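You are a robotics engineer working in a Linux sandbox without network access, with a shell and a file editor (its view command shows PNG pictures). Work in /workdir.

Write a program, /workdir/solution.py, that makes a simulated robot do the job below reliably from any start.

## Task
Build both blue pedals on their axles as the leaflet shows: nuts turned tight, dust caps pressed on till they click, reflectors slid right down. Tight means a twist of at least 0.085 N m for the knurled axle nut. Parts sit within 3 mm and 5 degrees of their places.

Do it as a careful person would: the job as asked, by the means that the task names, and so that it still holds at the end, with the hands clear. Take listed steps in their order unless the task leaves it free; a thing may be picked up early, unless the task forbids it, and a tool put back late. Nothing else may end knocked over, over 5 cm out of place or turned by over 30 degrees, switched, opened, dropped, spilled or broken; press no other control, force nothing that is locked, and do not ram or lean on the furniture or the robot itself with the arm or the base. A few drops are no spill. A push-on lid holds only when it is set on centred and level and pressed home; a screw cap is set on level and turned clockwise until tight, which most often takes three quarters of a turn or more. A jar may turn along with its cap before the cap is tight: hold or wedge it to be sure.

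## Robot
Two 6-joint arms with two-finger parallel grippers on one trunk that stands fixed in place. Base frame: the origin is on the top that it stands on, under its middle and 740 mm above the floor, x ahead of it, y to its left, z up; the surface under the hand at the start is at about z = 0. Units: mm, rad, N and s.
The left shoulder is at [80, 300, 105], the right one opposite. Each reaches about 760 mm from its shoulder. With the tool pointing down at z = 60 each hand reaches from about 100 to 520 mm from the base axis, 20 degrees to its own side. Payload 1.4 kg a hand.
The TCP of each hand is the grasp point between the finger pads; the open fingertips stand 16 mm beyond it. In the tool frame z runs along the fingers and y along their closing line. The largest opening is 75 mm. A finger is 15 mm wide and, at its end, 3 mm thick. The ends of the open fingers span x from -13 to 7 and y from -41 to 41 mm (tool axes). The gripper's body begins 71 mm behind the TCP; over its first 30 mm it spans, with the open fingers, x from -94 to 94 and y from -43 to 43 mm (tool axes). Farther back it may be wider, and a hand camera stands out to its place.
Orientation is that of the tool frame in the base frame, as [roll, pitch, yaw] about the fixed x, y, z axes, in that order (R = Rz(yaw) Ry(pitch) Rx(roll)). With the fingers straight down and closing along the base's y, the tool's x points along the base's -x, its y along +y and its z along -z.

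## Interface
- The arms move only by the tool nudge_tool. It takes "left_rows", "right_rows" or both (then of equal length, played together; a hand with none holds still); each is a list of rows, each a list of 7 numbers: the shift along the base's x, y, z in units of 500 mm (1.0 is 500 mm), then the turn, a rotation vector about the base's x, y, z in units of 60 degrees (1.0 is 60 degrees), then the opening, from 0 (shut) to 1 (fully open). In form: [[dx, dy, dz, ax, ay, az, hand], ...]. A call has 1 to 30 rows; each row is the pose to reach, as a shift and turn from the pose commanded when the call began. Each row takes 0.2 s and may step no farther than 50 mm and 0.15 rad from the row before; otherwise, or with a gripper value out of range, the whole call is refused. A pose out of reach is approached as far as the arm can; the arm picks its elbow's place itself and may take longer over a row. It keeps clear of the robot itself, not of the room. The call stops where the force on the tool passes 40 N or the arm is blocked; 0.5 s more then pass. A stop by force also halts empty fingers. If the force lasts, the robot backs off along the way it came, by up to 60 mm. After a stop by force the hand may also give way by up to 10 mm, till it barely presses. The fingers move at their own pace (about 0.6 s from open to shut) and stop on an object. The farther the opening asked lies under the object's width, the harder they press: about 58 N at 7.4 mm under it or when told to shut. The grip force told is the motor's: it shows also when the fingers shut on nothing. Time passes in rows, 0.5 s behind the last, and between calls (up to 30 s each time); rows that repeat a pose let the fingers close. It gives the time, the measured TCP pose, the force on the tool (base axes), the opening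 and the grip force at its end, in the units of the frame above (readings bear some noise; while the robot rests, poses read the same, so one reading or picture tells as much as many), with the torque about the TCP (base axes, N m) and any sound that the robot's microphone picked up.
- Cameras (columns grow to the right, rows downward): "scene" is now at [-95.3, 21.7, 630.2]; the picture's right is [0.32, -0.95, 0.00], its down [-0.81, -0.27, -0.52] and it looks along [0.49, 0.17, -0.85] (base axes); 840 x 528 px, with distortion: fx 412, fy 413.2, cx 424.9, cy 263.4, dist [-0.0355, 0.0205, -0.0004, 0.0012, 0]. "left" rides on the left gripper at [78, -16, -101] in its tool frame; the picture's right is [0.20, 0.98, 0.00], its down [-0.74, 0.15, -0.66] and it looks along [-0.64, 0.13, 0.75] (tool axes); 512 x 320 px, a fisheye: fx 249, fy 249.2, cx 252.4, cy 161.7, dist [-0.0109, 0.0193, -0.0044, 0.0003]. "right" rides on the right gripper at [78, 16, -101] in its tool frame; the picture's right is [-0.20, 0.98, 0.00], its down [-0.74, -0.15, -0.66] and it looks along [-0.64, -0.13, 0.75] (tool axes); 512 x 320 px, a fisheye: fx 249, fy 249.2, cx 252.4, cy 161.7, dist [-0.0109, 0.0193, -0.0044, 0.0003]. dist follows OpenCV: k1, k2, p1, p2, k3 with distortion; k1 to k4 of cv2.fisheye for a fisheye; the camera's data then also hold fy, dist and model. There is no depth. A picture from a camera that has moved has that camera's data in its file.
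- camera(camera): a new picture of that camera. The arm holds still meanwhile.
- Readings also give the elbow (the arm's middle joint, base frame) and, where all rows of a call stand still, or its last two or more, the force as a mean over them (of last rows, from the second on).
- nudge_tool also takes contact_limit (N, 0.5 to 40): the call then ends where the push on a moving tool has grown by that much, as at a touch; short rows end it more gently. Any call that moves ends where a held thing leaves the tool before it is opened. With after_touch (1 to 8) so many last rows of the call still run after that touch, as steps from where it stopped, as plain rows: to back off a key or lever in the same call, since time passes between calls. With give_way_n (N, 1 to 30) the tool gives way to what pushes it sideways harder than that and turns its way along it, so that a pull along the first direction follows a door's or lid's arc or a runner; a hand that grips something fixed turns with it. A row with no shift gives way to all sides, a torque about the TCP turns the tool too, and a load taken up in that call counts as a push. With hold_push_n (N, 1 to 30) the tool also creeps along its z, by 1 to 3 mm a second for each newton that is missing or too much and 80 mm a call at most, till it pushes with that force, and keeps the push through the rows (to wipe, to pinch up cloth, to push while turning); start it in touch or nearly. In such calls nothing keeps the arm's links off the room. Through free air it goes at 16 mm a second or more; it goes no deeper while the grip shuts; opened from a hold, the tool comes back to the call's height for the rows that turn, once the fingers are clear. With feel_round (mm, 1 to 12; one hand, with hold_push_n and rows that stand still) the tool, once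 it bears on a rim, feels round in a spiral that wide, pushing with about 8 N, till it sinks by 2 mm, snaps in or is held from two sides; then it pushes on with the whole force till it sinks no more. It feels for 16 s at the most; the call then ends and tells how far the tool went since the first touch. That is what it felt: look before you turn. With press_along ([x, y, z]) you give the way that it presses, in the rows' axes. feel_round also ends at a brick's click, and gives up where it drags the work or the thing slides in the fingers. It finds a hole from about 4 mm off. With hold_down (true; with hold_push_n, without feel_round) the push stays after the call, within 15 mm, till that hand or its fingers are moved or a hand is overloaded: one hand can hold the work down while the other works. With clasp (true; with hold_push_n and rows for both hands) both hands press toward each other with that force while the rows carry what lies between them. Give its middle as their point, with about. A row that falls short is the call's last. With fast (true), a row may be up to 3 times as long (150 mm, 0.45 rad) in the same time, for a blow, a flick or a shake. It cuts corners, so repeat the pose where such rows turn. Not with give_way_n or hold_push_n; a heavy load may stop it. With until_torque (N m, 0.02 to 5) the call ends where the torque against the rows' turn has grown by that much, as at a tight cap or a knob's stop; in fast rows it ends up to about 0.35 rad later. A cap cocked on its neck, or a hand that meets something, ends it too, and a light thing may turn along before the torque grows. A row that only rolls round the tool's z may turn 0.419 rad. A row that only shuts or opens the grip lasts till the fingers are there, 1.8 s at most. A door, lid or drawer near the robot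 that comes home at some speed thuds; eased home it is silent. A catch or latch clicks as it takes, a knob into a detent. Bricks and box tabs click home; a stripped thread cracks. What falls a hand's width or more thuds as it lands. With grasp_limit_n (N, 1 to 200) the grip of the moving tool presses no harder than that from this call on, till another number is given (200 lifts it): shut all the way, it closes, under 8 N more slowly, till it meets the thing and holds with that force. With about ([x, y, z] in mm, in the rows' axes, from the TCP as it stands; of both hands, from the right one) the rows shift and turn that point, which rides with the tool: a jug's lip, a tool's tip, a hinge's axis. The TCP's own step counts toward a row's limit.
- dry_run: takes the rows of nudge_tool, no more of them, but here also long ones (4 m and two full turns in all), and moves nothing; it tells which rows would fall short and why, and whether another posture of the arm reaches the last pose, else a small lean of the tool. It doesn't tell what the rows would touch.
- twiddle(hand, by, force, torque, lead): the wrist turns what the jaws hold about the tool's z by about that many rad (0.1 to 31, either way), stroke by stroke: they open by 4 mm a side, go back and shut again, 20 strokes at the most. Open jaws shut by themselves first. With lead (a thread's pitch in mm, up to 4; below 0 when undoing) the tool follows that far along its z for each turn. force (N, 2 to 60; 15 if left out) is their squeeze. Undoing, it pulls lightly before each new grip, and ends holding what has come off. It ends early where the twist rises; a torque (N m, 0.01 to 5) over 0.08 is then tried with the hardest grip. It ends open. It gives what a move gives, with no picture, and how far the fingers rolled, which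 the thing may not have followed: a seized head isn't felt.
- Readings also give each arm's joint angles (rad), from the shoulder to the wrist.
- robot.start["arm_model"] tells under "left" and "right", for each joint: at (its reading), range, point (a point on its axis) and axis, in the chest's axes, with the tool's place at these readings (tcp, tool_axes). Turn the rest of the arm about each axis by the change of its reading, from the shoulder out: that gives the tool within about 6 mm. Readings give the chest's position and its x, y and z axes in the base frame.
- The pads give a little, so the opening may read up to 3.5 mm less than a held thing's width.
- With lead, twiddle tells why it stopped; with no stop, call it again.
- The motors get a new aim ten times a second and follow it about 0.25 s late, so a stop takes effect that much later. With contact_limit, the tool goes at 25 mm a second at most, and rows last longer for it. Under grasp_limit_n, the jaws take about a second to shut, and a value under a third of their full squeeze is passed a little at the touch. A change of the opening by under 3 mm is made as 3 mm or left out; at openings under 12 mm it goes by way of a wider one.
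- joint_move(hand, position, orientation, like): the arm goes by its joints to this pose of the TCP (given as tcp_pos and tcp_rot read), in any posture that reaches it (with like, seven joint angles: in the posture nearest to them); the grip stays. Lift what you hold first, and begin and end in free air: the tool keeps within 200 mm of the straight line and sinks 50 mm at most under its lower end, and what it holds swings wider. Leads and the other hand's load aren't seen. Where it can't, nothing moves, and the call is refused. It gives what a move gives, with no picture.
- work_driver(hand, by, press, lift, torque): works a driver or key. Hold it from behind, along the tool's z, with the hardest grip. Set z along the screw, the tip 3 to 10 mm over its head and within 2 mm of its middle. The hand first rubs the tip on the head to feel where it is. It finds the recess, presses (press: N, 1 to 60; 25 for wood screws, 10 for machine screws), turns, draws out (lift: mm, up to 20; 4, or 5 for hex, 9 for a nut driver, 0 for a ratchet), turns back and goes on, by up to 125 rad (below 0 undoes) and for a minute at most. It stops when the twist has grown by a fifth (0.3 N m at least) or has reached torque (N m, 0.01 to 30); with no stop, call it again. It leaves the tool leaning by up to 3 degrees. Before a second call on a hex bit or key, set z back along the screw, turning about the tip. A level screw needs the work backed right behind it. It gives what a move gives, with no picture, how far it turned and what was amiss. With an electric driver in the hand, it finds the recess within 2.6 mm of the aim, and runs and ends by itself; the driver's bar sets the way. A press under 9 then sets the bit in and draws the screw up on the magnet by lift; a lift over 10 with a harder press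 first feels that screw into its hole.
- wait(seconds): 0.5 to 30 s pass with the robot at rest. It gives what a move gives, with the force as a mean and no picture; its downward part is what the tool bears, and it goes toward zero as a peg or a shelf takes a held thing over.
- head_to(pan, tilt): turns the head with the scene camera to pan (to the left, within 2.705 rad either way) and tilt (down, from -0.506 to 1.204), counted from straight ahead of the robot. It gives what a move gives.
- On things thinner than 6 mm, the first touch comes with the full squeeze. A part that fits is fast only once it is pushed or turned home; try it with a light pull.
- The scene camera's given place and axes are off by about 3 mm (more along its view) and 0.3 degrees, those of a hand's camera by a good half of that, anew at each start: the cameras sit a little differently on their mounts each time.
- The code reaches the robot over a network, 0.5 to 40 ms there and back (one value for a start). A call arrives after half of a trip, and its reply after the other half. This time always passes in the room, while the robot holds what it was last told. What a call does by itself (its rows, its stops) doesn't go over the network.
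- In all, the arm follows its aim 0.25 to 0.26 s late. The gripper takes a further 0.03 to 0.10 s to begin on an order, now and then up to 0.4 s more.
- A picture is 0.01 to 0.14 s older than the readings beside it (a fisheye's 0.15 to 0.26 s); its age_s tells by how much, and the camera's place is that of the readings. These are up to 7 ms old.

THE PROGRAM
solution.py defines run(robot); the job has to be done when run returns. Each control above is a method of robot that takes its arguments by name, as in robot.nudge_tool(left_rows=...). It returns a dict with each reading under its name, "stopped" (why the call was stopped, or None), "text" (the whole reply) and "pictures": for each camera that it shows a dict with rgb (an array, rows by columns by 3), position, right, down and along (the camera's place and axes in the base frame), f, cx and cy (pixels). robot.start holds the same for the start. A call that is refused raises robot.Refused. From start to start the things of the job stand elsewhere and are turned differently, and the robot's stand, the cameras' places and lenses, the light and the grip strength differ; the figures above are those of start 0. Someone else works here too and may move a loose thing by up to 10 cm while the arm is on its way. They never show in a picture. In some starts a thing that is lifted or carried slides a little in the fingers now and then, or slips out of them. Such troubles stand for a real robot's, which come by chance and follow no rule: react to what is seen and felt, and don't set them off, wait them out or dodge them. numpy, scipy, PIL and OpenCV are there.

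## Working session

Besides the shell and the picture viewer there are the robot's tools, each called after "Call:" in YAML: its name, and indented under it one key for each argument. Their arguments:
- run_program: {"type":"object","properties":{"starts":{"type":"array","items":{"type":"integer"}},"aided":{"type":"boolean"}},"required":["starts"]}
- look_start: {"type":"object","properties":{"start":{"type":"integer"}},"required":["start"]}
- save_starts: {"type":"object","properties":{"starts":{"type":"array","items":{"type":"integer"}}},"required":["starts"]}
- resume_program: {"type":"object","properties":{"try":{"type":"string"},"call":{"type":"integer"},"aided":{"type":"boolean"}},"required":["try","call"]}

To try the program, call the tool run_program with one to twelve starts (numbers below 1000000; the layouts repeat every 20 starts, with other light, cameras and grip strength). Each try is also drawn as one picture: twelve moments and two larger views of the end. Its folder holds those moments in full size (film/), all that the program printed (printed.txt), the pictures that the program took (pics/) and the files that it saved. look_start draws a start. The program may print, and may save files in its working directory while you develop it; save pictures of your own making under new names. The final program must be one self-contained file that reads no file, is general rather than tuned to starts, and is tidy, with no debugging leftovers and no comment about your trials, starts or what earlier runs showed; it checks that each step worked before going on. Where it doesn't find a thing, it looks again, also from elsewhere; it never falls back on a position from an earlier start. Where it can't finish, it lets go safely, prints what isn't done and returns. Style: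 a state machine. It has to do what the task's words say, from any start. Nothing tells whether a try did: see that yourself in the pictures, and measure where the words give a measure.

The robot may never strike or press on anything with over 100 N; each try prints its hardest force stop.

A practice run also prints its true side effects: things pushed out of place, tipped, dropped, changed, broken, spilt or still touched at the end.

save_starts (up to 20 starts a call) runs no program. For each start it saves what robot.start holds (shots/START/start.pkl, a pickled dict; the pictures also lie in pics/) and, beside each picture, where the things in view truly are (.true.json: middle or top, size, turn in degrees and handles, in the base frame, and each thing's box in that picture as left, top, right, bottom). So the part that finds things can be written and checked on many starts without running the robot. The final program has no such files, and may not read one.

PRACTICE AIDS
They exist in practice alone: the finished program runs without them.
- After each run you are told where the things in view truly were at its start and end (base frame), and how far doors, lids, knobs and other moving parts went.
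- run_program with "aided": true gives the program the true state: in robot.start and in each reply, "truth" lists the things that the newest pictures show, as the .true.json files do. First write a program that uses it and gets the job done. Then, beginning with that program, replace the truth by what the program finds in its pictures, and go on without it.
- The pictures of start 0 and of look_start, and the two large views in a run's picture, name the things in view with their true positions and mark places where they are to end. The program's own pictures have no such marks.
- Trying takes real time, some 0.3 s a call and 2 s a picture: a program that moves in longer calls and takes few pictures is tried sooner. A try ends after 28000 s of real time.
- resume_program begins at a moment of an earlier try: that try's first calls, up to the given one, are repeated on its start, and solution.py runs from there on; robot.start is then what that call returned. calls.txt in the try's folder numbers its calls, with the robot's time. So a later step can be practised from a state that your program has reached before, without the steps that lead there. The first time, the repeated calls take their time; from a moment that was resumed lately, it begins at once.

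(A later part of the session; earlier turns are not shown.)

```bash
cd /workdir; cat src/d_world.py src/e_find.py
```

```text
# ---------------------------------------------------------------- what is known of the room

class Thing:
    """A shape at a pose on its carrier: the table (None), a hand (its side) or another thing."""

    def __init__(self, kind, shape, base, carrier=None):
        self.kind, self.shape, self.base, self.carrier = kind, shape, base, carrier


class Edges:
    """Edge samples of several things in one picture."""

    def __init__(self, table):
        self.points, self.tangents, self.weights = table[:, :3], table[:, 3:6], table[:, 6]
        self.channels, self.kinds, self.owners = table[:, 7:].astype(int).T
        self.count = len(table)

    def values(self, picture, pixels, blur=0.0):
        """Each sample's own channel at its row of pixels."""
        values = np.zeros(pixels.shape[:2], np.float32)
        for index, channel in enumerate(Picture.CHANNELS):
            chosen = self.channels == index
            if chosen.any():
                values[chosen] = sampled(picture.plane(channel, blur), pixels[chosen])
        return values

    def responses(self, step, stripe):
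        kinds = self.kinds[:, None]
        return np.select([kinds == STRIPE, kinds == CHANGES], [stripe, 0.7 * np.abs(step)], kinds * step)


class World:
    """One Gaussian estimate of the arms' errors, the cameras' mounts and the things' poses."""

    ARM_ERRORS = {"zero": ([0.0] * 6, [0.02, 0.015, 0.025, 0.04, 0.035, 0.04]),
                  "flex": ([0, 0.0008, 0.002, 0.003, 0, 0], [1e-6, 0.0005, 0.001, 0.003, 1e-6, 1e-6]),
                  "play": (Arm.BACKLASH, [0.0012, 0.0007, 0.0006, 0.001, 0.001, 0.0009]),
                  "foot": ([5.0, 0, -2, 0, -0.01, 0], [6, 4, 4, 0.008, 0.012, 0.001]),
                  "mount": ([0.0] * 6, [1.8, 1.8, 2.5, 0.003, 0.003, 0.003]),
                  "slack": ([0.0] * 6, [0.0012, 0.0007, 0.0008, 0.0012, 0.0012, 0.0012])}
    CONTRAST = 22.0

    def __init__(self, start):
        self.arms = {side: Arm(start, side) for side in SIDES}
        self.x, self.covariance, self.blocks = np.zeros(0), np.zeros((0, 0)), {}
        self.things, self.mounts, self.fingers, self.table_colours = [], {}, {}, {}
        self.clutter = 0.0
        self.forget("scene", [3, 3, 4, 0.005, 0.005, 0.005])
        for side, arm in self.arms.items():
            for name, (mean, spread) in self.ARM_ERRORS.items():
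                self.forget((side, name), spread, mean)
            self.mounts[side] = inverse(arm.pose(arm.q)) @ Picture(side, start["pictures"][side]).told
            self.fingers[side] = [Thing("finger", FINGERS[sign], frame(), side) for sign in (-1, 1)]

    # ---- the estimate

    def forget(self, key, spread, mean=0.0):
        """Start a block of six unknowns afresh."""
        if key not in self.blocks:
            self.blocks[key] = np.arange(6) + len(self.x)
            self.x, self.covariance = np.pad(self.x, (0, 6)), np.pad(self.covariance, (0, 6))
        block = self.blocks[key]
        self.x[block] = mean
        self.covariance[block], self.covariance[:, block] = 0, 0
        self.covariance[block, block] = np.square(spread) + 1e-12

    def loosen(self, key, spread, about=np.eye(4)):
        """Allow for an unknown shift and turn, along and about the axes of a frame on the thing."""
        axes, block = about[:3, :3], self.blocks[key]
        modes = np.block([[axes, np.cross(about[:3, 3], axes.T).T], [np.zeros((3, 3)), axes]]) * spread
        self.covariance[np.ix_(block, block)] += modes @ modes.T

    def moved(self, side, turned):
        """The small errors of the joints change as these turn."""
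        block, spread = self.blocks[side, "slack"], np.array(self.ARM_ERRORS["slack"][1])
        kept = np.exp(-np.minimum(np.abs(turned) / 0.03, 0.12) - np.abs(turned).max() / 0.4)
        self.x[block] *= kept
        self.covariance[block] *= kept[:, None]
        self.covariance[:, block] *= kept
        self.loosen((side, "slack"), spread * np.sqrt(1 - kept ** 2))

    def read(self, side, reply, commands=()):
        """Take in an arm's readings after a call."""
        arm, before = self.arms[side], self.arms[side].q
        arm.read(reply)
        arm.take_up_play(before, commands)
        self.moved(side, arm.q - before)

    def put(self, thing, base, spread, carrier=None):
        thing.base, thing.carrier = base, carrier
        self.forget(thing, spread)
        if thing not in self.things:
            self.things.append(thing)
        return thing

    def drop(self, thing):
        """Take a thing out of the estimate."""
        if thing in self.things:
            self.things.remove(thing)
            block = self.blocks.pop(thing)
            self.x = np.delete(self.x, block)
            self.covariance = np.delete(np.delete(self.covariance, block, 0), block, 1)
            self.blocks = {key: other - 6 * (other > block[0]) for key, other in self.blocks.items()}

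    # ---- poses

    def foot(self, side, x):
        place = self.arms[side].foot
        return frame(place) @ nudged(x[self.blocks[side, "foot"]]) @ frame(-place)

    def joint_errors(self, side, q, x):
        zero, flex, slack = (x[self.blocks[side, name]] for name in ("zero", "flex", "slack"))
        return zero + slack + flex * self.arms[side].weight_torque(q)

    def angles(self, side, x=None):
        """The angles of an arm's links: its readings, and the play of its joints."""
        return self.arms[side].q + self.arms[side].play * (self.x if x is None else x)[self.blocks[side, "play"]]

    def tool_at(self, side, q, x=None):
        """True pose of the tool at these angles."""
        x = self.x if x is None else x
        return self.foot(side, x) @ self.arms[side].pose(q + self.joint_errors(side, q, x))

    def joints_for(self, side, goal, seed=None):
        """Angles at which the tool truly has this pose, or None."""
        q = self.arms[side].joints_for(inverse(self.foot(side, self.x)) @ goal, seed)
        if q is None:
            return None
        return q - self.joint_errors(side, q - self.joint_errors(side, q, self.x), self.x)

    def pose(self, what, x=None):
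        """Pose of the table (None), a hand, a thing or the camera that took a picture."""
        x = self.x if x is None else x
        if what is None:
            return frame()
        if isinstance(what, str):
            return self.tool_at(what, self.angles(what, x), x)
        if isinstance(what, Thing):
            own = nudged(x[self.blocks[what]]) if what in self.blocks else frame()
            return self.pose(what.carrier, x) @ what.base @ own
        if what.name == "scene":
            return what.told @ nudged(x[self.blocks["scene"]])
        return self.pose(what.name, x) @ self.mount(what.name, x)

    def mount(self, side, x=None):
        return self.mounts[side] @ nudged((self.x if x is None else x)[self.blocks[side, "mount"]])

    def slopes(self, what, known):
        """How the pose of something shifts and turns with each unknown."""
        if what in known:
            return known[what]
        slopes, pose = np.zeros((6, len(self.x))), self.pose(what)
        keys, carrier = [], None
        if isinstance(what, str):
            keys = [(what, name) for name in self.ARM_ERRORS if name != "mount"]
        elif isinstance(what, Thing):
            keys, carrier = [what] * (what in self.blocks), what.carrier
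        elif what is not None:
            keys, carrier = (["scene"], None) if what.name == "scene" else ([(what.name, "mount")], what.name)
        if carrier is not None:
            slopes += self.slopes(carrier, known)
            slopes[:3] += np.cross(slopes[3:].T, pose[:3, 3] - self.pose(carrier)[:3, 3]).T
        for index in (index for key in keys for index in self.blocks[key]):
            x = self.x.copy()
            x[index] += 1e-6
            other = self.pose(what, x)
            spin = other[:3, :3] @ pose[:3, :3].T
            slopes[:, index] = np.r_[other[:3, 3] - pose[:3, 3], spin[2, 1], spin[0, 2], spin[1, 0]] * 1e6
        known[what] = slopes
        return slopes

    # ---- seeing

    def picture(self, name, data):
        picture = Picture(name, data)
        for side in SIDES:
            for finger, sign in zip(self.fingers[side], (-1, 1)):
                finger.base = frame((0, sign * self.arms[side].width / 2, 0))
        grid = np.mgrid[150:500:14, -250:330:14, 0:1].reshape(3, -1).T
        camera = self.pose(picture)
        pixels = picture.pixels(carry(inverse(camera), grid))
        pixels = pixels[picture.shows(pixels, 20)]
        pixels = pixels[np.isinf(self.depth(picture, picture.rays(pixels), self.x))]
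        if len(pixels) > 150:
            self.table_colours[name] = np.median(sampled(picture.rgb, pixels[None])[0], axis=0)
        picture.balance(self.table_colours.get(name, Picture.TABLE))
        return picture

    def depth(self, picture, rays, x):
        """How far rays of a camera go till they meet a known thing."""
        camera, depth = self.pose(picture, x), np.full(len(rays), np.inf)
        for thing in self.things + self.fingers.get(picture.name, []):
            view = inverse(self.pose(thing, x)) @ camera
            depth = np.minimum(depth, thing.shape.hit(view[:3, 3], rays @ view[:3, :3].T))
        return depth

    @staticmethod
    def projected(picture, view, points, tangents):
        """Pixels of edge points, and the way in across each edge."""
        pixels = picture.pixels(carry(view, points))
        along = unit(picture.pixels(carry(view, points + 0.05 * tangents)) - pixels)
        return pixels, np.c_[along[:, 1], -along[:, 0]]

    def edges(self, picture, things, x):
        """The edge samples that a picture should show of these things."""
        tables, rays, needs = [np.zeros((0, 10))], [np.zeros((0, 3, 3))], [np.zeros((0, 3))]
        probes = np.array([-2.2, 0.35, 2.2, -0.35])[:, None]
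        for owner, thing in enumerate(things):
            shape, view = thing.shape, inverse(self.pose(picture, x)) @ self.pose(thing, x)
            eye = inverse(view)[:3, 3]
            groups = [(np.vstack([solid.trace(eye) for solid in solids]), channel, kind, solids)
                      for solids, channel, kind in shape.outlines]
            groups += [(loop[unit(eye - loop[:, :3])[:, 2] > 0.2], channel, kind, None)
                       for loop, channel, kind in shape.marks]
            for table, channel, kind, solids in groups:
                pixels, inward = self.projected(picture, view, table[:, :3], table[:, 3:6])
                shown = picture.shows(pixels)
                table, pixels, inward = table[shown], pixels[shown], inward[shown]
                fan = picture.rays((pixels[:, None] + probes * inward[:, None]).reshape(-1, 2))
                far = np.linalg.norm(table[:, :3] - eye, axis=1)
                need, fan = far[:, None] * [0.96, 0.985, 0.96], fan.reshape(-1, 4, 3)
                if solids:
                    own = shape.hit(eye, fan.reshape(-1, 3) @ view[:3, :3], solids).reshape(-1, 4)
                    flip = np.isfinite(own[:, 0])
                    table[flip, 3:6] *= -1
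                    own[flip], fan[flip] = own[flip][:, [2, 3, 0, 1]], fan[flip][:, [2, 3, 0, 1]]
                    need[:, 1:] = own[:, 1:3] - 0.5
                    rim = (np.isfinite(own) == [False, True, True, False]).all(1)
                    table, fan, need = table[rim], fan[rim], need[rim]
                labels = (list(Picture.CHANNELS).index(channel), kind, owner)
                tables.append(np.c_[table, np.tile(labels, (len(table), 1))])
                rays.append(fan[:, :3])
                needs.append(need)
        depth = self.depth(picture, np.vstack(rays).reshape(-1, 3), x).reshape(-1, 3)
        return Edges(np.vstack(tables)[(depth > np.vstack(needs)).all(1)])

    def linearised(self, picture, things, edges, x, known):
        """Pixels of edge samples, the way in, their range, and their slopes by each unknown."""
        camera = self.pose(picture, x)
        pixels, inward = np.zeros((2, edges.count, 2))
        ranges, slopes = np.zeros(edges.count), np.zeros((edges.count, 2, len(x)))
        for owner, thing in enumerate(things):
            own, pose = edges.owners == owner, self.pose(thing, x)
            pixels[own], inward[own] = self.projected(picture, inverse(camera) @ pose,
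                                                      edges.points[own], edges.tangents[own])
            points = carry(pose, edges.points[own])
            ranges[own] = np.linalg.norm(points - camera[:3, 3], axis=1)
            gradient = np.stack([picture.pixels(carry(inverse(camera), points + step)) - pixels[own]
                                 for step in np.eye(3) * 0.01], axis=2) * 100
            for what, origin, sign in ((thing, pose[:3, 3], 1), (picture, camera[:3, 3], -1)):
                lever = np.cross((points - origin)[:, None], gradient)
                slopes[own] += sign * np.concatenate([gradient, lever], axis=2) @ self.slopes(what, known)
        return pixels, inward, ranges, slopes

    def search(self, picture, edges, pixels, inward, slopes):
        """The likeliest of many random tries, from coarse to fine, in units of the spread."""
        share = edges.weights / edges.weights.sum()
        _, sizes, modes = np.linalg.svd((slopes * np.sqrt(share)[:, None, None]).reshape(-1, slopes.shape[2]),
                                        full_matrices=False)
        sizes, modes = sizes[:8], modes[:8]
        if sizes[0] < 1.0:
            return np.zeros(slopes.shape[2])
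        random, shifts = np.random.default_rng(0), (slopes @ modes.T).astype(np.float32)
        blur, best, spread = max(1.0, sizes[0] / 3.5), np.zeros((1, len(sizes))), np.full(len(sizes), 1.3)
        for _ in range(3 + 2 * int(np.log2(blur) + 0.7)):
            tries = np.vstack([best, best[random.integers(len(best), size=700)]
                               + random.normal(size=(700, len(sizes))) * spread * (sizes > blur / 5)])
            places = pixels[:, None] + (shifts @ tries.T.astype(np.float32)).transpose(0, 2, 1)
            outer, middle, inner = (edges.values(picture, places + step * (blur + 0.5) * inward[:, None],
                                                 round(blur * 0.8, 1)) for step in (-1, 0, 1))
            fits = edges.responses(inner - outer, 3 * (2 * middle - inner - outer)) / self.CONTRAST
            scores = 2.5 * edges.weights @ np.tanh(np.maximum(fits, -0.3)) - (tries ** 2).sum(1) / 2
            best = tries[np.argsort(-scores)[:12]]
            spread, blur = np.minimum(0.6, 0.8 * blur / (sizes + 1e-9)), max(1.0, blur / 1.5)
        return best[0] @ modes

    def offsets(self, picture, edges, pixels, inward, reach):
        """How far in from each sample the picture has its edge, and how plainly."""
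        steps = np.arange(-reach - 3, reach + 3.1, 0.5)
        line = pixels[:, None] + steps[:, None] * inward[:, None]
        along = (inward[:, ::-1] * [1, -1])[:, None]
        profile = sum(edges.values(picture, line + side * along) for side in (-1, 0, 1)) / 3
        response = edges.responses(6 * gaussian_filter1d(profile, 1.3, order=1),
                                   -30 * gaussian_filter1d(profile, 2.0, order=2)) / self.CONTRAST
        before, here, after = response[:, 5:-7], response[:, 6:-6], response[:, 7:-5]
        merit = np.where((here > before) & (here >= after), np.tanh(here / 1.5), 0)
        peak = np.arange(edges.count), (merit * np.exp(-(steps[6:-6] / reach) ** 2)).argmax(1)
        bend = np.minimum(before + after - 2 * here, -1e-6)
        offsets = (steps[6:-6] + 0.25 * (before - after) / bend)[peak]
        return np.clip(offsets, -reach, reach), np.clip(2.2 * merit[peak] - 0.25, 0, 1)

    def fit(self, picture, things):
        """Fit things to a picture: the estimate, its covariance, and each thing's match and evidence."""
        root, known = np.linalg.cholesky(self.covariance), {}
        z, information = np.zeros(len(self.x)), np.eye(len(self.x))
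        match, evidence = np.zeros((2, len(things)))
        for reach in (None, 3.5, 2.5, 2.0):
            x = self.x + root @ z
            if reach != 2.0:
                edges = self.edges(picture, things, x)
            if edges.count < 4:
                return self.x, self.covariance, match * 0, evidence * 0
            pixels, inward, ranges, slopes = self.linearised(picture, things, edges, x, known)
            if reach is None:
                z = self.search(picture, edges, pixels, inward, slopes @ root)
                continue
            offsets, plain = self.offsets(picture, edges, pixels, inward, reach)
            rows = np.einsum("ij,ijk->ik", inward, slopes) @ root
            noise = np.hypot(0.25, 0.15 * picture.focal[0] / ranges)
            targets, misses = offsets + rows @ z, offsets
            for scale in (reach, reach / 2, reach / 3.5):
                weights = edges.weights * plain / noise ** 2 / (1 + (misses / scale) ** 2) ** 2
                information = np.eye(len(z)) + rows.T @ (rows * weights[:, None])
                z = np.linalg.solve(information, rows.T @ (weights * targets))
                misses = targets - rows @ z
            evidence = np.bincount(edges.owners, edges.weights, len(things))
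            hits = edges.weights * plain * np.exp(-(misses / (2.5 * noise)) ** 2)
            match = np.bincount(edges.owners, hits, len(things)) / (evidence + 1e-9)
        covariance = root @ np.linalg.solve(information, root.T)
        return self.x + root @ z, (covariance + covariance.T) / 2, match, evidence

    def observe(self, picture, things, least=0.45):
        """Take in what a picture shows of things; tells how well each one matched."""
        x, covariance, match, evidence = self.fit(picture, things)
        good = [thing for thing, value in zip(things, match) if value > least]
        if good and (evidence[match <= least] > 0).any():
            x, covariance, _, _ = self.fit(picture, good)
        if good:
            self.x, self.covariance = x, covariance
        return dict(zip(things, zip(match, evidence)))

    def seek(self, picture, thing, spread, about=np.eye(4), gain=0.08, least=0.42):
        """Fit one thing, as shifted if it then matches better by gain; tells how well it matches."""
        kept = self.covariance.copy()
        x, covariance, match, _ = self.fit(picture, [thing])
        self.loosen(thing, spread, about)
        other = self.fit(picture, [thing])
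        if other[2][0] > max(least, match[0] + gain) and other[3][0] > 2:
            x, covariance, match, _ = other
        self.x, self.covariance = (x, covariance) if match[0] > least else (self.x, kept)
        return match[0]


# ---------------------------------------------------------------- finding things on the table

CELL = 2.0
TABLE_GRID = np.mgrid[70:650:CELL, -440:440:CELL].transpose(1, 2, 0)

# kind: channel, its change from the table's value, and the height, length and width of the patch that it makes
PATCHES = {"jig": ("wood", 30, 19, 260, 64), "rack": ("wood", 25, 10, 370, 36), "body": ("blue", 90, 40, 70, 36),
           "cap": ("wood", -50, 12, 26, 26), "nut": ("steel", 25, 8, 16, 16), "red": ("red", 12, 7, 20, 20),
           "green": ("green", 12, 6, 18, 18), "reflector": ("orange", 50, 25, 16, 16)}


def top_view(world, picture, height):
    """Evenly lit colours on a level grid, the cells that no known thing hides, and how unlike the table they are."""
    rays = carry(inverse(world.pose(picture)), np.insert(TABLE_GRID.reshape(-1, 2), 2, height, axis=1))
    pixels = picture.pixels(rays)
    free = (picture.shows(pixels) & np.isinf(world.depth(picture, unit(rays), world.x))).reshape(TABLE_GRID.shape[:2])
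    colours = sampled(picture.rgb, pixels.reshape(TABLE_GRID.shape))
    smooth = cv2.GaussianBlur(colours, (0, 0), 1.0)
    unlike = np.abs(smooth @ Picture.CHANNELS["steel"]) * Picture.TABLE.sum() / (smooth.sum(2) + 10)
    bare = np.float32(free & (unlike < 14))[..., None]
    around = cv2.blur(np.dstack([colours * bare, bare]), (61, 61)) + 0.01 * np.r_[Picture.TABLE, 1]
    return np.float32(colours * Picture.TABLE * around[..., 3:] / around[..., :3]), free, unlike


def clutter_heights(world, picture):
    """A careful guess of how high unknown things stand: leaflets rise steeply, the rest lies low."""
    colours, free, unlike = top_view(world, picture, 0.0)
    free = cv2.erode(np.uint8(free), np.ones((7, 7)))
    strange = cv2.morphologyEx(free * (unlike > 24), cv2.MORPH_OPEN, np.ones((4, 4)))
    paper = strange * (colours.min(2) > 115) * (TABLE_GRID[..., 0] > 400)
    paper, leaflets = cv2.morphologyEx(paper, cv2.MORPH_OPEN, np.ones((6, 6))), np.zeros_like(strange)
    for outline in cv2.findContours(paper, cv2.RETR_EXTERNAL, cv2.CHAIN_APPROX_SIMPLE)[0]:
        if cv2.contourArea(outline) > 400:
            cv2.fillConvexPoly(leaflets, cv2.convexHull(outline), 1)
    return 25.0 * (strange | leaflets) + 3.5 * CELL * cv2.distanceTransform(leaflets, cv2.DIST_L2, 3)


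def seeds(world, picture, kind, count):
    """Poses at which a view from above has the patch that a kind of thing would make."""
    channel, change, height, length, width = PATCHES[kind]
    colours, free, unlike = top_view(world, picture, height)
    view = np.float32(np.clip((colours - Picture.TABLE) @ Picture.CHANNELS[channel] / change, -0.3, 1) * free)
    crowd = np.maximum(view, cv2.morphologyEx(np.uint8(free & (unlike > 24)), cv2.MORPH_OPEN, np.ones((14, 14))))
    reach = int(length / 2 / CELL) + 8
    cells = np.mgrid[-reach:reach + 1, -reach:reach + 1].transpose(1, 2, 0) * CELL
    yaws = [0.0] if length == width else np.arange(0, np.pi, 24 / length)
    scores = []
    for yaw in yaws:
        beyond = np.abs(cells @ turn(UP * yaw)[:2, :2]) - [length / 2, width / 2]
        beyond = np.linalg.norm(cells, axis=2) - length / 2 if length == width else beyond.max(2)
        inner, outer = beyond < 0, (beyond > 3) & (beyond < 12)
        scores.append(cv2.filter2D(view, -1, inner / inner.sum()) - cv2.filter2D(crowd, -1, outer / outer.sum()))
    open_table = cv2.dilate(np.float32(world.clutter), np.ones((length // 8,) * 2)) < 50
    best, turned = np.max(scores, axis=0) * open_table, np.argmax(scores, axis=0)
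    for _ in range(count):
        cell = np.unravel_index(best.argmax(), best.shape)
        if best[cell] < 0.15:
            return
        yield upright(*TABLE_GRID[cell], 0, yaws[turned[cell]])
        best[np.linalg.norm(TABLE_GRID - TABLE_GRID[cell], axis=2) < width] = 0


def on_table(shift, yaw):
    """Spread of a thing that stands on the table."""
    return [shift, shift, 0.02, 1e-4, 1e-4, yaw]


def find(world, picture, kind, least=0.5):
    """The best match of a kind of thing that is not yet known, taken into the world; or None."""
    thing, best = Thing(kind, SHAPES[kind], None), (least, None)
    spread = {"jig": on_table(4, 0.04), "rack": [14, 5, 0.02, 1e-4, 1e-4, 0.04], "body": on_table(8, 0.25),
              "reflector": on_table(8, 0.4)}.get(kind, on_table(4, 1e-4))
    turns = np.arange(4) * np.pi / 4 if kind in ("body", "reflector") else [0.0]
    for seed in list(seeds(world, picture, kind, 16 if len(turns) == 1 else 4)):
        for yaw in turns:
            world.put(thing, seed @ upright(0, 0, 0, yaw), spread)
            x, _, match, evidence = world.fit(picture, [thing])
            score = match[0] * evidence[0] / (evidence[0] + 1)
            if score > best[0]:
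                best = score, world.pose(thing, x)
        if best[0] > 0.65:
            break
    if best[1] is None:
        return world.drop(thing)
    world.put(thing, best[1], spread)
    world.observe(picture, [thing], 0.0)
    return thing
```

```bash
cd /workdir; cat src/f_room.py src/g_hand.py src/h_plan.py
```

```text
# ---------------------------------------------------------------- room to move

def lattice(*spans):
    return np.stack(np.meshgrid(*(np.linspace(*span) for span in spans)), axis=-1).reshape(-1, 3)


def gripper_points(side, width):
    """Points on the fingers, the gripper, its camera and the wrist, in the tool's axes."""
    points = []
    for sign, finger in FINGERS.items():
        blade = np.vstack([solid.edges[::2, :3] for solid in finger.solids[:3]] + [finger.solids[0].corners])
        root = lattice((-50, 10, 8), (-4 * sign, 26 * sign, 4), (-48, -48, 1))
        points.append(np.vstack([blade, root]) + (0, sign * width / 2, 0))
    camera = -16 if side == "left" else 16
    points += [lattice((-74, 12, 11), (-46, 46, 12), (-61, -75, 2)),
               lattice((10, 66, 8), (camera - 10, camera + 10, 3), (-92, -92, 1)),
               lattice((66, 92, 4), (camera - 12, camera + 12, 4), (-88, -116, 4)),
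               lattice((-76, -12, 3), (-30, 30, 3), (-90, -140, 3)),
               lattice((-115, -10, 4), (-32, 32, 3), (-150, -260, 4))]
    return np.vstack(points)


class Room:
    """Heights of everything that stands on the table, grown by several margins."""

    MARGINS = (1, 3, 6, 10, 16, 26)

    def __init__(self, world, without=()):
        heights = np.float32(world.clutter + np.zeros(TABLE_GRID.shape[:2]))
        for thing in world.things:
            if thing in without or thing.carrier in SIDES:
                continue
            pose = world.pose(thing)
            for solid in thing.shape.solids:
                corners, patch = carry(pose, solid.corners), np.zeros_like(heights)
                cells = np.int32((corners[:, :2] - TABLE_GRID[0, 0])[:, ::-1] / CELL * 16)
                cv2.fillConvexPoly(patch, cv2.convexHull(cells), corners[:, 2].max(), shift=4)
                heights = np.maximum(heights, patch)
        discs = [cv2.getStructuringElement(cv2.MORPH_ELLIPSE, (int(margin / CELL) * 2 + 1,) * 2)
                 for margin in self.MARGINS]
        self.heights = np.array([cv2.dilate(heights, disc) + margin for disc, margin in zip(discs, self.MARGINS)])

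    def gaps(self, points):
        """For each margin, how far the points stay above what is under them."""
        cells = np.clip(np.rint((points[:, :2] - TABLE_GRID[0, 0]) / CELL).astype(int), 0,
                        np.array(TABLE_GRID.shape[:2]) - 1)
        return (points[:, 2] - self.heights[:, cells[:, 0], cells[:, 1]]).min(1)

    def clearance(self, points):
        """The widest margin that these points keep."""
        kept = (self.gaps(points) > 0).sum()
        from_head_pole = np.linalg.norm(points[:, :2], axis=1).min() - 40
        return min(self.MARGINS[kept - 1] if kept else 0, from_head_pole)


# ---------------------------------------------------------------- moving a hand

class Trouble(Exception):
    """A step did not go as planned."""


class Hand:
    """Moves one arm to true poses, making up for the friction and play of its soft joints."""

    DOWNWARD = np.array([1, 1, 1, -1, 1, 1])

    def __init__(self, robot, world, side):
        self.robot, self.world, self.side, self.arm = robot, world, side, world.arms[side]
        self.extra_lead = np.array([-Arm.BACKLASH, Arm.BACKLASH])
        self.in_step = False
        self.held = None
        self.sounds = []

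    @property
    def pose(self):
        return self.world.pose(self.side)

    @property
    def q(self):
        return self.world.angles(self.side)

    @property
    def own(self):
        """Pose of the held thing in the tool's axes."""
        return inverse(self.pose) @ self.world.pose(self.held)

    @property
    def pads(self):
        """The middle of the pads in the held thing's axes."""
        return inverse(self.own) @ frame((2, 0, 12))

    @property
    def grips(self):
        """Whether the fingers are as far apart as the held thing is wide."""
        return self.held is not None and -4.5 < self.arm.width - GRIPS[self.held.kind][1] < 2

    def joints(self, pose, seed=None):
        q = self.world.joints_for(self.side, pose, self.q if seed is None else seed)
        if self.arm.room(q) < 0.005:
            raise Trouble("a pose is out of reach")
        return q

    def outlook(self, outward, reach, height, lean, roll=0):
        """Joint angles for a place about the arm's foot; degrees count away from the other arm."""
        heading, roll = np.radians([outward, roll]) * (1 if self.side == "left" else -1)
        place = carry(upright(*self.arm.foot[:2], 0, heading), (reach, 0, height))
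        return self.arm.joints_for(frame(place, tool_axes(heading, np.radians(lean), roll)))

    def points(self, width=None):
        """Points of the gripper and of what it holds, in the tool's axes."""
        points = gripper_points(self.side, self.arm.width if width is None else width)
        if self.held:
            edges = np.vstack([solid.edges[::3, :3] for solid in self.held.shape.solids])
            points = np.vstack([points, carry(self.own, edges)])
        return points

    # ---- commands

    def leading(self, q, ways=0.0):
        """The command that draws each joint to q from one side, or lets it rest there."""
        low, high = self.extra_lead
        command = q - Arm.SAG + (high + low) / 2 + ways * (self.arm.friction(q) + (high - low) / 2)
        return np.clip(command, self.arm.limits[:, 0] + 0.003, self.arm.limits[:, 1] - 0.003)

    def learn(self, goal, ways):
        """Lead further next time where a sliding joint fell short."""
        short = np.clip(goal - self.q, -0.008, 0.008) * np.abs(ways)
        self.extra_lead[np.int32(ways > 0), range(6)] += short / 5

    def send(self, commands, opening=None, **options):
        """Play joint commands as rows."""
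        arm, steps, last = self.arm, [], self.arm.command
        arm.opening = arm.opening if opening is None else opening
        for command in commands:
            step = difference(arm.pose(command), arm.pose(last))
            count = int(max(np.linalg.norm(step[:3]) / 32, np.linalg.norm(step[3:]) / 0.11,
                            np.abs(command - last).max() / 0.13)) + 1
            steps += list(np.linspace(last, command, count + 1)[1:])
            last = command
        for first in range(0, len(steps), 30):
            part = steps[first:first + 30]
            rows = arm.rows(part, [arm.opening] * len(part))
            reply = self.robot.nudge_tool(**{self.side + "_rows": rows}, **options)
            self.world.read(self.side, reply, part)
            self.sounds.append(str(reply.get("heard")))
            if reply["stopped"]:
                arm.command, self.in_step = self.leading(arm.q), False
                raise Trouble(reply["stopped"])
            arm.command = part[-1]
        return reply

    def get_in_step(self, q):
        """Give the arm an absolute command, so that the rows count from a known one."""
        told = self.arm.pose(q)
        reply = self.robot.joint_move(hand=self.side, position=told[:3, 3].tolist(),
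                                      orientation=Rotation.from_matrix(told[:3, :3]).as_euler("xyz").tolist(),
                                      like=np.insert(q, 2, 0.0).tolist())
        self.world.read(self.side, reply)
        self.arm.command, self.in_step = q, True

    def follow(self, path, opening=None, rest=3):
        """Draw the joints along a path; tells the reply and the way that each joint went last."""
        place, ways, commands = self.q, np.zeros(6), []
        for index, q in enumerate(path):
            ahead = path[min(index + 2, len(path) - 1)] - place
            wanted = np.sign(np.where(np.abs(q - place) > 0.002, q - place, ahead * (np.abs(ahead) > 0.002)))
            ways = np.where(wanted != 0, wanted, ways)
            if not commands:
                commands.append(self.leading(place, 0.85 * ways))
            place = np.where(ways != 0, q, place)
            commands.append(self.leading(place, ways))
        return self.send(commands + commands[-1:] * rest, opening), ways

    # ---- moves

    def through(self, poses):
        """Move the tool through poses that lie close together."""
        path = [self.q]
        for pose in poses:
            path.append(self.joints(pose, path[-1]))
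        return self.follow(path[1:])[0]

    def glide(self, goal, pace=4.0):
        """Move the tool straight to a pose."""
        first = self.pose
        step = difference(goal, first)
        count = int(max(np.linalg.norm(step[:3]), 150 * np.linalg.norm(step[3:])) / pace) + 1
        return self.through([between(first, goal, share) for share in np.linspace(0, 1, count + 1)[1:]])

    def lifted(self, q, rise):
        """Joint angles with the tool higher up: straight above if the arm can, else by its shoulder."""
        tool = self.world.tool_at(self.side, q)
        higher = self.world.joints_for(self.side, shifted(tool, UP * rise), q)
        if self.arm.room(higher) > min(0.05, self.arm.room(q) - 0.01):
            return higher
        return q - np.eye(6)[1] * rise / max(np.linalg.norm((tool[:3, 3] - self.arm.foot)[:2]), 200)

    def rise(self, least=0.0):
        """Draw the tool and what it holds up out of whatever is round them."""
        gap = Room(self.world).gaps(carry(self.pose, self.points()))[2]
        rises = np.linspace(0, max(least, 8 - gap), int(max(least, 8 - gap) / 6) + 2)[1:]
        if rises[-1] > 0:
            self.follow([self.lifted(self.q, rise) for rise in rises])

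    def travel(self, goal, opening=None):
        """Go to joint angles over everything between, and over where a pedal body might have been put."""
        room, start = Room(self.world), self.q
        points = np.vstack([self.points(), self.points(opening)])

        def placed(q):
            return carry(self.world.tool_at(self.side, q), points)

        shares = np.linspace(0, 1, int(np.abs(goal - start).max() / 0.03) + 2)
        ends = [min(room.clearance(placed(q)), 16) for q in (start, goal)]
        needed = np.interp(shares, (0, 0.15, 0.85, 1), (ends[0], 16, 16, ends[1]))
        for height in range(90, 280, 15):
            first, last = (self.lifted(q, max(0, height - placed(q)[:, 2].min())) for q in (start, goal))
            if all(room.clearance(placed(first + (last - first) * share)) >= least
                   for share, least in zip(shares, needed)):
                break
        else:
            raise Trouble("no free way")
        corners = [start, first, last, goal]
        legs = [(one, other) for one, other in zip(corners, corners[1:]) if np.abs(other - one).max() > 1e-3]
        path = [q for one, other in legs for q in np.linspace(one, other, int(np.abs(other - one).max() / 0.07) + 2)[1:]]
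        ways = self.follow(path or [goal], opening)[1]
        if legs:
            self.learn(goal, ways * (np.abs(goal - legs[-1][0]) > 0.03))

    def park(self):
        parked = self.outlook(20, 270, 215, 18)
        if np.abs(parked - self.q).max() > 0.08:
            self.travel(parked)

    def settle(self, goal, within, point=(0, 0, 10), tries=8):
        """Come down to a pose, each joint from its side, till a point of the tool is where it should be."""
        q, ways = self.joints(goal), self.DOWNWARD
        for attempt in range(tries):
            back, end = q - 0.012 * ways, self.leading(q, ways)
            self.send([self.leading(back, -ways)] * 2 + list(np.linspace(self.leading(back, ways), end, 4)) + [end] * 3)
            self.learn(q, ways)
            miss = carry(self.pose, point) - carry(goal, point)
            if np.linalg.norm(miss * (1, 1, 0.4)) < within * (1 + attempt / tries):
                break

    def press(self, goal, force):
        """Push the held thing straight down where it stands, by bending each joint as that force would."""
        q = self.joints(goal)
        levers = self.arm.jacobian(q, carry(self.arm.pose(q), self.own[:3, 3]))[2] / 1000
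        command = self.leading(q, self.DOWNWARD * [0, 1, 1, 1, 0, 0]) - force * levers / Arm.STIFFNESS
        return self.send(list(np.linspace(self.arm.command, command, 4)[1:]) + [command] * 3)

    def relax(self):
        """Stop pushing."""
        self.send(list(np.linspace(self.arm.command, self.leading(self.q), 6)[1:]) + [self.leading(self.q)])
        self.send([self.leading(self.q)] * 2)

    def shut(self, force):
        self.send([self.leading(self.q)] * 7, 0, grasp_limit_n=force)

    def open(self, width):
        self.send([self.leading(self.q)] * 4, width)

    def take(self, thing):
        """From now on a thing rides between the pads, square to them."""
        own = inverse(self.pose) @ self.world.pose(thing)
        axes = turn(np.cross(own[:3, 2], unit(own[:3, 2] * (1, 0, 1)))) @ own[:3, :3]
        if thing.kind == "reflector":
            axes = turn(np.cross(axes[:, 0], (0, np.sign(axes[1, 0]), 0))) @ axes
        pinched = UP * (GRIPS[thing.kind][0] + 3)
        self.world.put(thing, frame(carry(own, pinched) * (1, 0, 1) - axes @ pinched, axes), [0, 0, 0, 0, 0, 0.02], self.side)
        self.held = thing
        self.world.loosen(thing, [0.7, 0.15, 0.4, 0.003, 0.012, 0.003], self.pads)

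    # ---- looking

    def look(self, without=None):
        """Take a picture, and take in what it shows of the known things."""
        picture = self.world.picture(self.side, self.robot.camera(camera=self.side)["pictures"][self.side])
        things = [thing for thing in self.world.things if thing is not without]
        self.world.observe(picture, things + self.world.fingers[self.side])
        return picture

    def watch(self):
        """Look, and see whether the held thing has slid."""
        if not self.grips:
            raise Trouble("the " + self.held.kind + " has slipped out")
        picture = self.look(self.held)
        return self.world.seek(picture, self.held, [2.0, 0.1, 2.0, 0.003, 0.08, 0.02], self.pads)


# ---------------------------------------------------------------- choosing a hand and a grip

FINGER_ROOM = 14.0
LEANS = np.radians([12, 18, 24, 30, 36])
HEADINGS = np.radians(np.arange(-180, 180, 15))
OBLONG = ("body", "reflector")

Transfer = namedtuple("Transfer", "cost thing seat hand lean first last")


def level(pose):
    return upright(*pose[:3, 3], yaw_of(pose))


class Seat:
    """A place for one part, with the heights of its foot where it enters, is let go and comes to rest."""

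    def __init__(self, world, kind, carrier, base, heights):
        self.world, self.kind, self.carrier, self.base = world, kind, carrier, base
        self.entry, self.low, self.home = heights
        self.part, self.fastened = None, kind not in ("nut", "cap")

    def pose(self, height):
        pose = level(self.world.pose(self.carrier) @ self.base)
        pose[2, 3] = height
        return pose

    def place_of(self, thing):
        """Where the foot of a thing is: across the seat, and its height."""
        return carry(inverse(self.pose(0)), self.world.pose(thing)[:3, 3])

    def holds(self, thing):
        """Whether a thing rests in the seat; a nut may still be at the start of its thread."""
        pose = inverse(self.pose(0)) @ self.world.pose(thing)
        top = {"nut": self.low + 1.5, "green": self.home + 2.8}.get(self.kind, self.home + 2)
        square = self.kind not in OBLONG or abs(wrapped(yaw_of(pose), np.pi)) < 0.12
        return np.linalg.norm(pose[:2, 3]) < 2.5 and pose[2, 3] < top and pose[2, 2] > 0.995 and square


def grip_pose(kind, heading, lean):
    """The tool, leaning toward heading, on a thing that stands at the origin."""
    axes = tool_axes(heading, lean)
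    tip = carry(upright(0, 0, 0, heading), (4.8 * lean - 5, 0, GRIPS[kind][0]))
    return frame(tip - axes @ (7, 0, 16), axes)


def stance_cost(hand, room, poses, width):
    """How awkward it is for a hand to take these poses, one after the other."""
    points, q, cost = gripper_points(hand.side, width), None, 0.0
    for pose in poses:
        q = hand.world.joints_for(hand.side, pose, q)
        spare = hand.arm.room(q)
        clearance = room.clearance(carry(pose, points)) if spare > 0.06 else 0
        if clearance <= 0:
            return np.inf
        cost = max(cost, 0.06 / spare + 1.5 / clearance + 0.5 * q[5] ** 2 + 0.3 * max(0, 0.9 - q[2]) ** 2)
    return cost


def outward(hand, pose):
    """Heading from the arm's foot to a pose, counted from that pose's own axes."""
    return np.arctan2(*(pose[:3, 3] - hand.arm.foot)[1::-1]) - yaw_of(pose)


def stances(hand, room, kind, pose, rises, lean):
    """Cost of each heading, counted from the thing's own axes, for gripping it at a pose and above."""
    costs = np.full(len(HEADINGS), np.inf)
    for index, heading in enumerate(HEADINGS):
        across_faces = abs(wrapped(heading - np.pi / 2, np.pi)) < 1e-6
        if abs(wrapped(heading - outward(hand, pose))) < 1.75 and (kind != "reflector" or across_faces):
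            tool = level(pose) @ grip_pose(kind, heading, lean)
            costs[index] = stance_cost(hand, room, [shifted(tool, UP * rise) for rise in rises],
                                       GRIPS[kind][1] + FINGER_ROOM)
    return costs


def transfers(hands, things, seats):
    """The easiest transfer of each thing to each seat."""
    world, kind = hands[0].world, things[0].kind
    rooms, empty = {thing: Room(world, [thing]) for thing in things}, Room(world, things)
    hover = SHAPES[kind].height - GRIPS[kind][0] + 25
    turned = (np.abs(wrapped(HEADINGS[:, None] - HEADINGS, np.pi)) > 1e-6) & (kind in OBLONG)
    best = {pair: Transfer(np.inf, *pair, None, 0, 0, 0) for pair in product(things, seats)}
    for hand, lean in product(hands, LEANS):
        ends = {seat: stances(hand, empty, kind, seat.pose(seat.entry), (15, max(seat.low - seat.entry, -60)), lean)
                for seat in seats}
        for thing in things:
            starts = stances(hand, rooms[thing], kind, world.pose(thing), (0, hover), lean)
            for seat in seats:
                costs = np.where(turned, np.inf, starts[:, None] + ends[seat]) + 2 * lean
                first, last = np.unravel_index(costs.argmin(), costs.shape)
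                if costs.min() < best[thing, seat].cost:
                    best[thing, seat] = Transfer(costs.min(), thing, seat, hand, lean, HEADINGS[first], HEADINGS[last])
    return best


def next_transfer(hands, things, seats):
    """The easiest transfer in the easiest way of sharing the things out among the seats."""
    best = transfers(hands, things, seats)
    costs = np.array([[min(best[thing, seat].cost, 100) for seat in seats] for thing in things])
    return min((best[things[row], seats[column]] for row, column in zip(*linear_sum_assignment(costs))),
               key=lambda transfer: transfer.cost)


def stopover(hands, thing, seat):
    """A transfer to a free spot of the table that both arms reach, turned as the seat is."""
    world, size = hands[0].world, np.abs(thing.shape.corners[:, :2]).max()
    room = Room(world, [thing])
    spots = [(x, y) for x, y in lattice((130, 340, 8), (-150, 150, 11), (0, 0, 1))[:, :2]
             if room.gaps(circle(x, y, 0, size + 5)[:, :3])[4] > -17 and room.gaps(np.array([[x, y, 0]]))[5] > -27]
    for x, y in sorted(spots, key=lambda spot: np.hypot(spot[0] - 220, spot[1]))[:6]:
        spot = Seat(world, thing.kind, None, upright(x, y, 0, yaw_of(seat.pose(0))), (0, 0, 0))
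        transfer = transfers(hands, [thing], [spot])[thing, spot]
        if np.isfinite(transfer.cost):
            return transfer
    raise Trouble("no hand can take the " + thing.kind)


def best_turning(hands, seat):
    """Hand, lean and headings for the longest easy clockwise stroke on the nut of a seat."""
    room, pose, best = Room(seat.world, [seat.part]), seat.pose(seat.home), (0.0,)
    for hand, lean in product(hands, LEANS):
        sides = []
        for step in np.radians([5, -5]):
            heading = outward(hand, pose)
            for _ in range(12):
                tool = pose @ grip_pose("nut", heading + step, lean)
                if stance_cost(hand, room, [tool, shifted(tool, UP * 22)], GRIPS["nut"][1] + FINGER_ROOM) > 2.6:
                    break
                heading += step
            sides.append(heading)
        merit = sides[0] - sides[1] - 1.5 * lean + 1
        if sides[0] - sides[1] > 0.5 and merit > best[0]:
            best = merit, hand, lean, *sides
    if not best[0]:
        raise Trouble("no hand can turn the nut")
    return best[1:]
```

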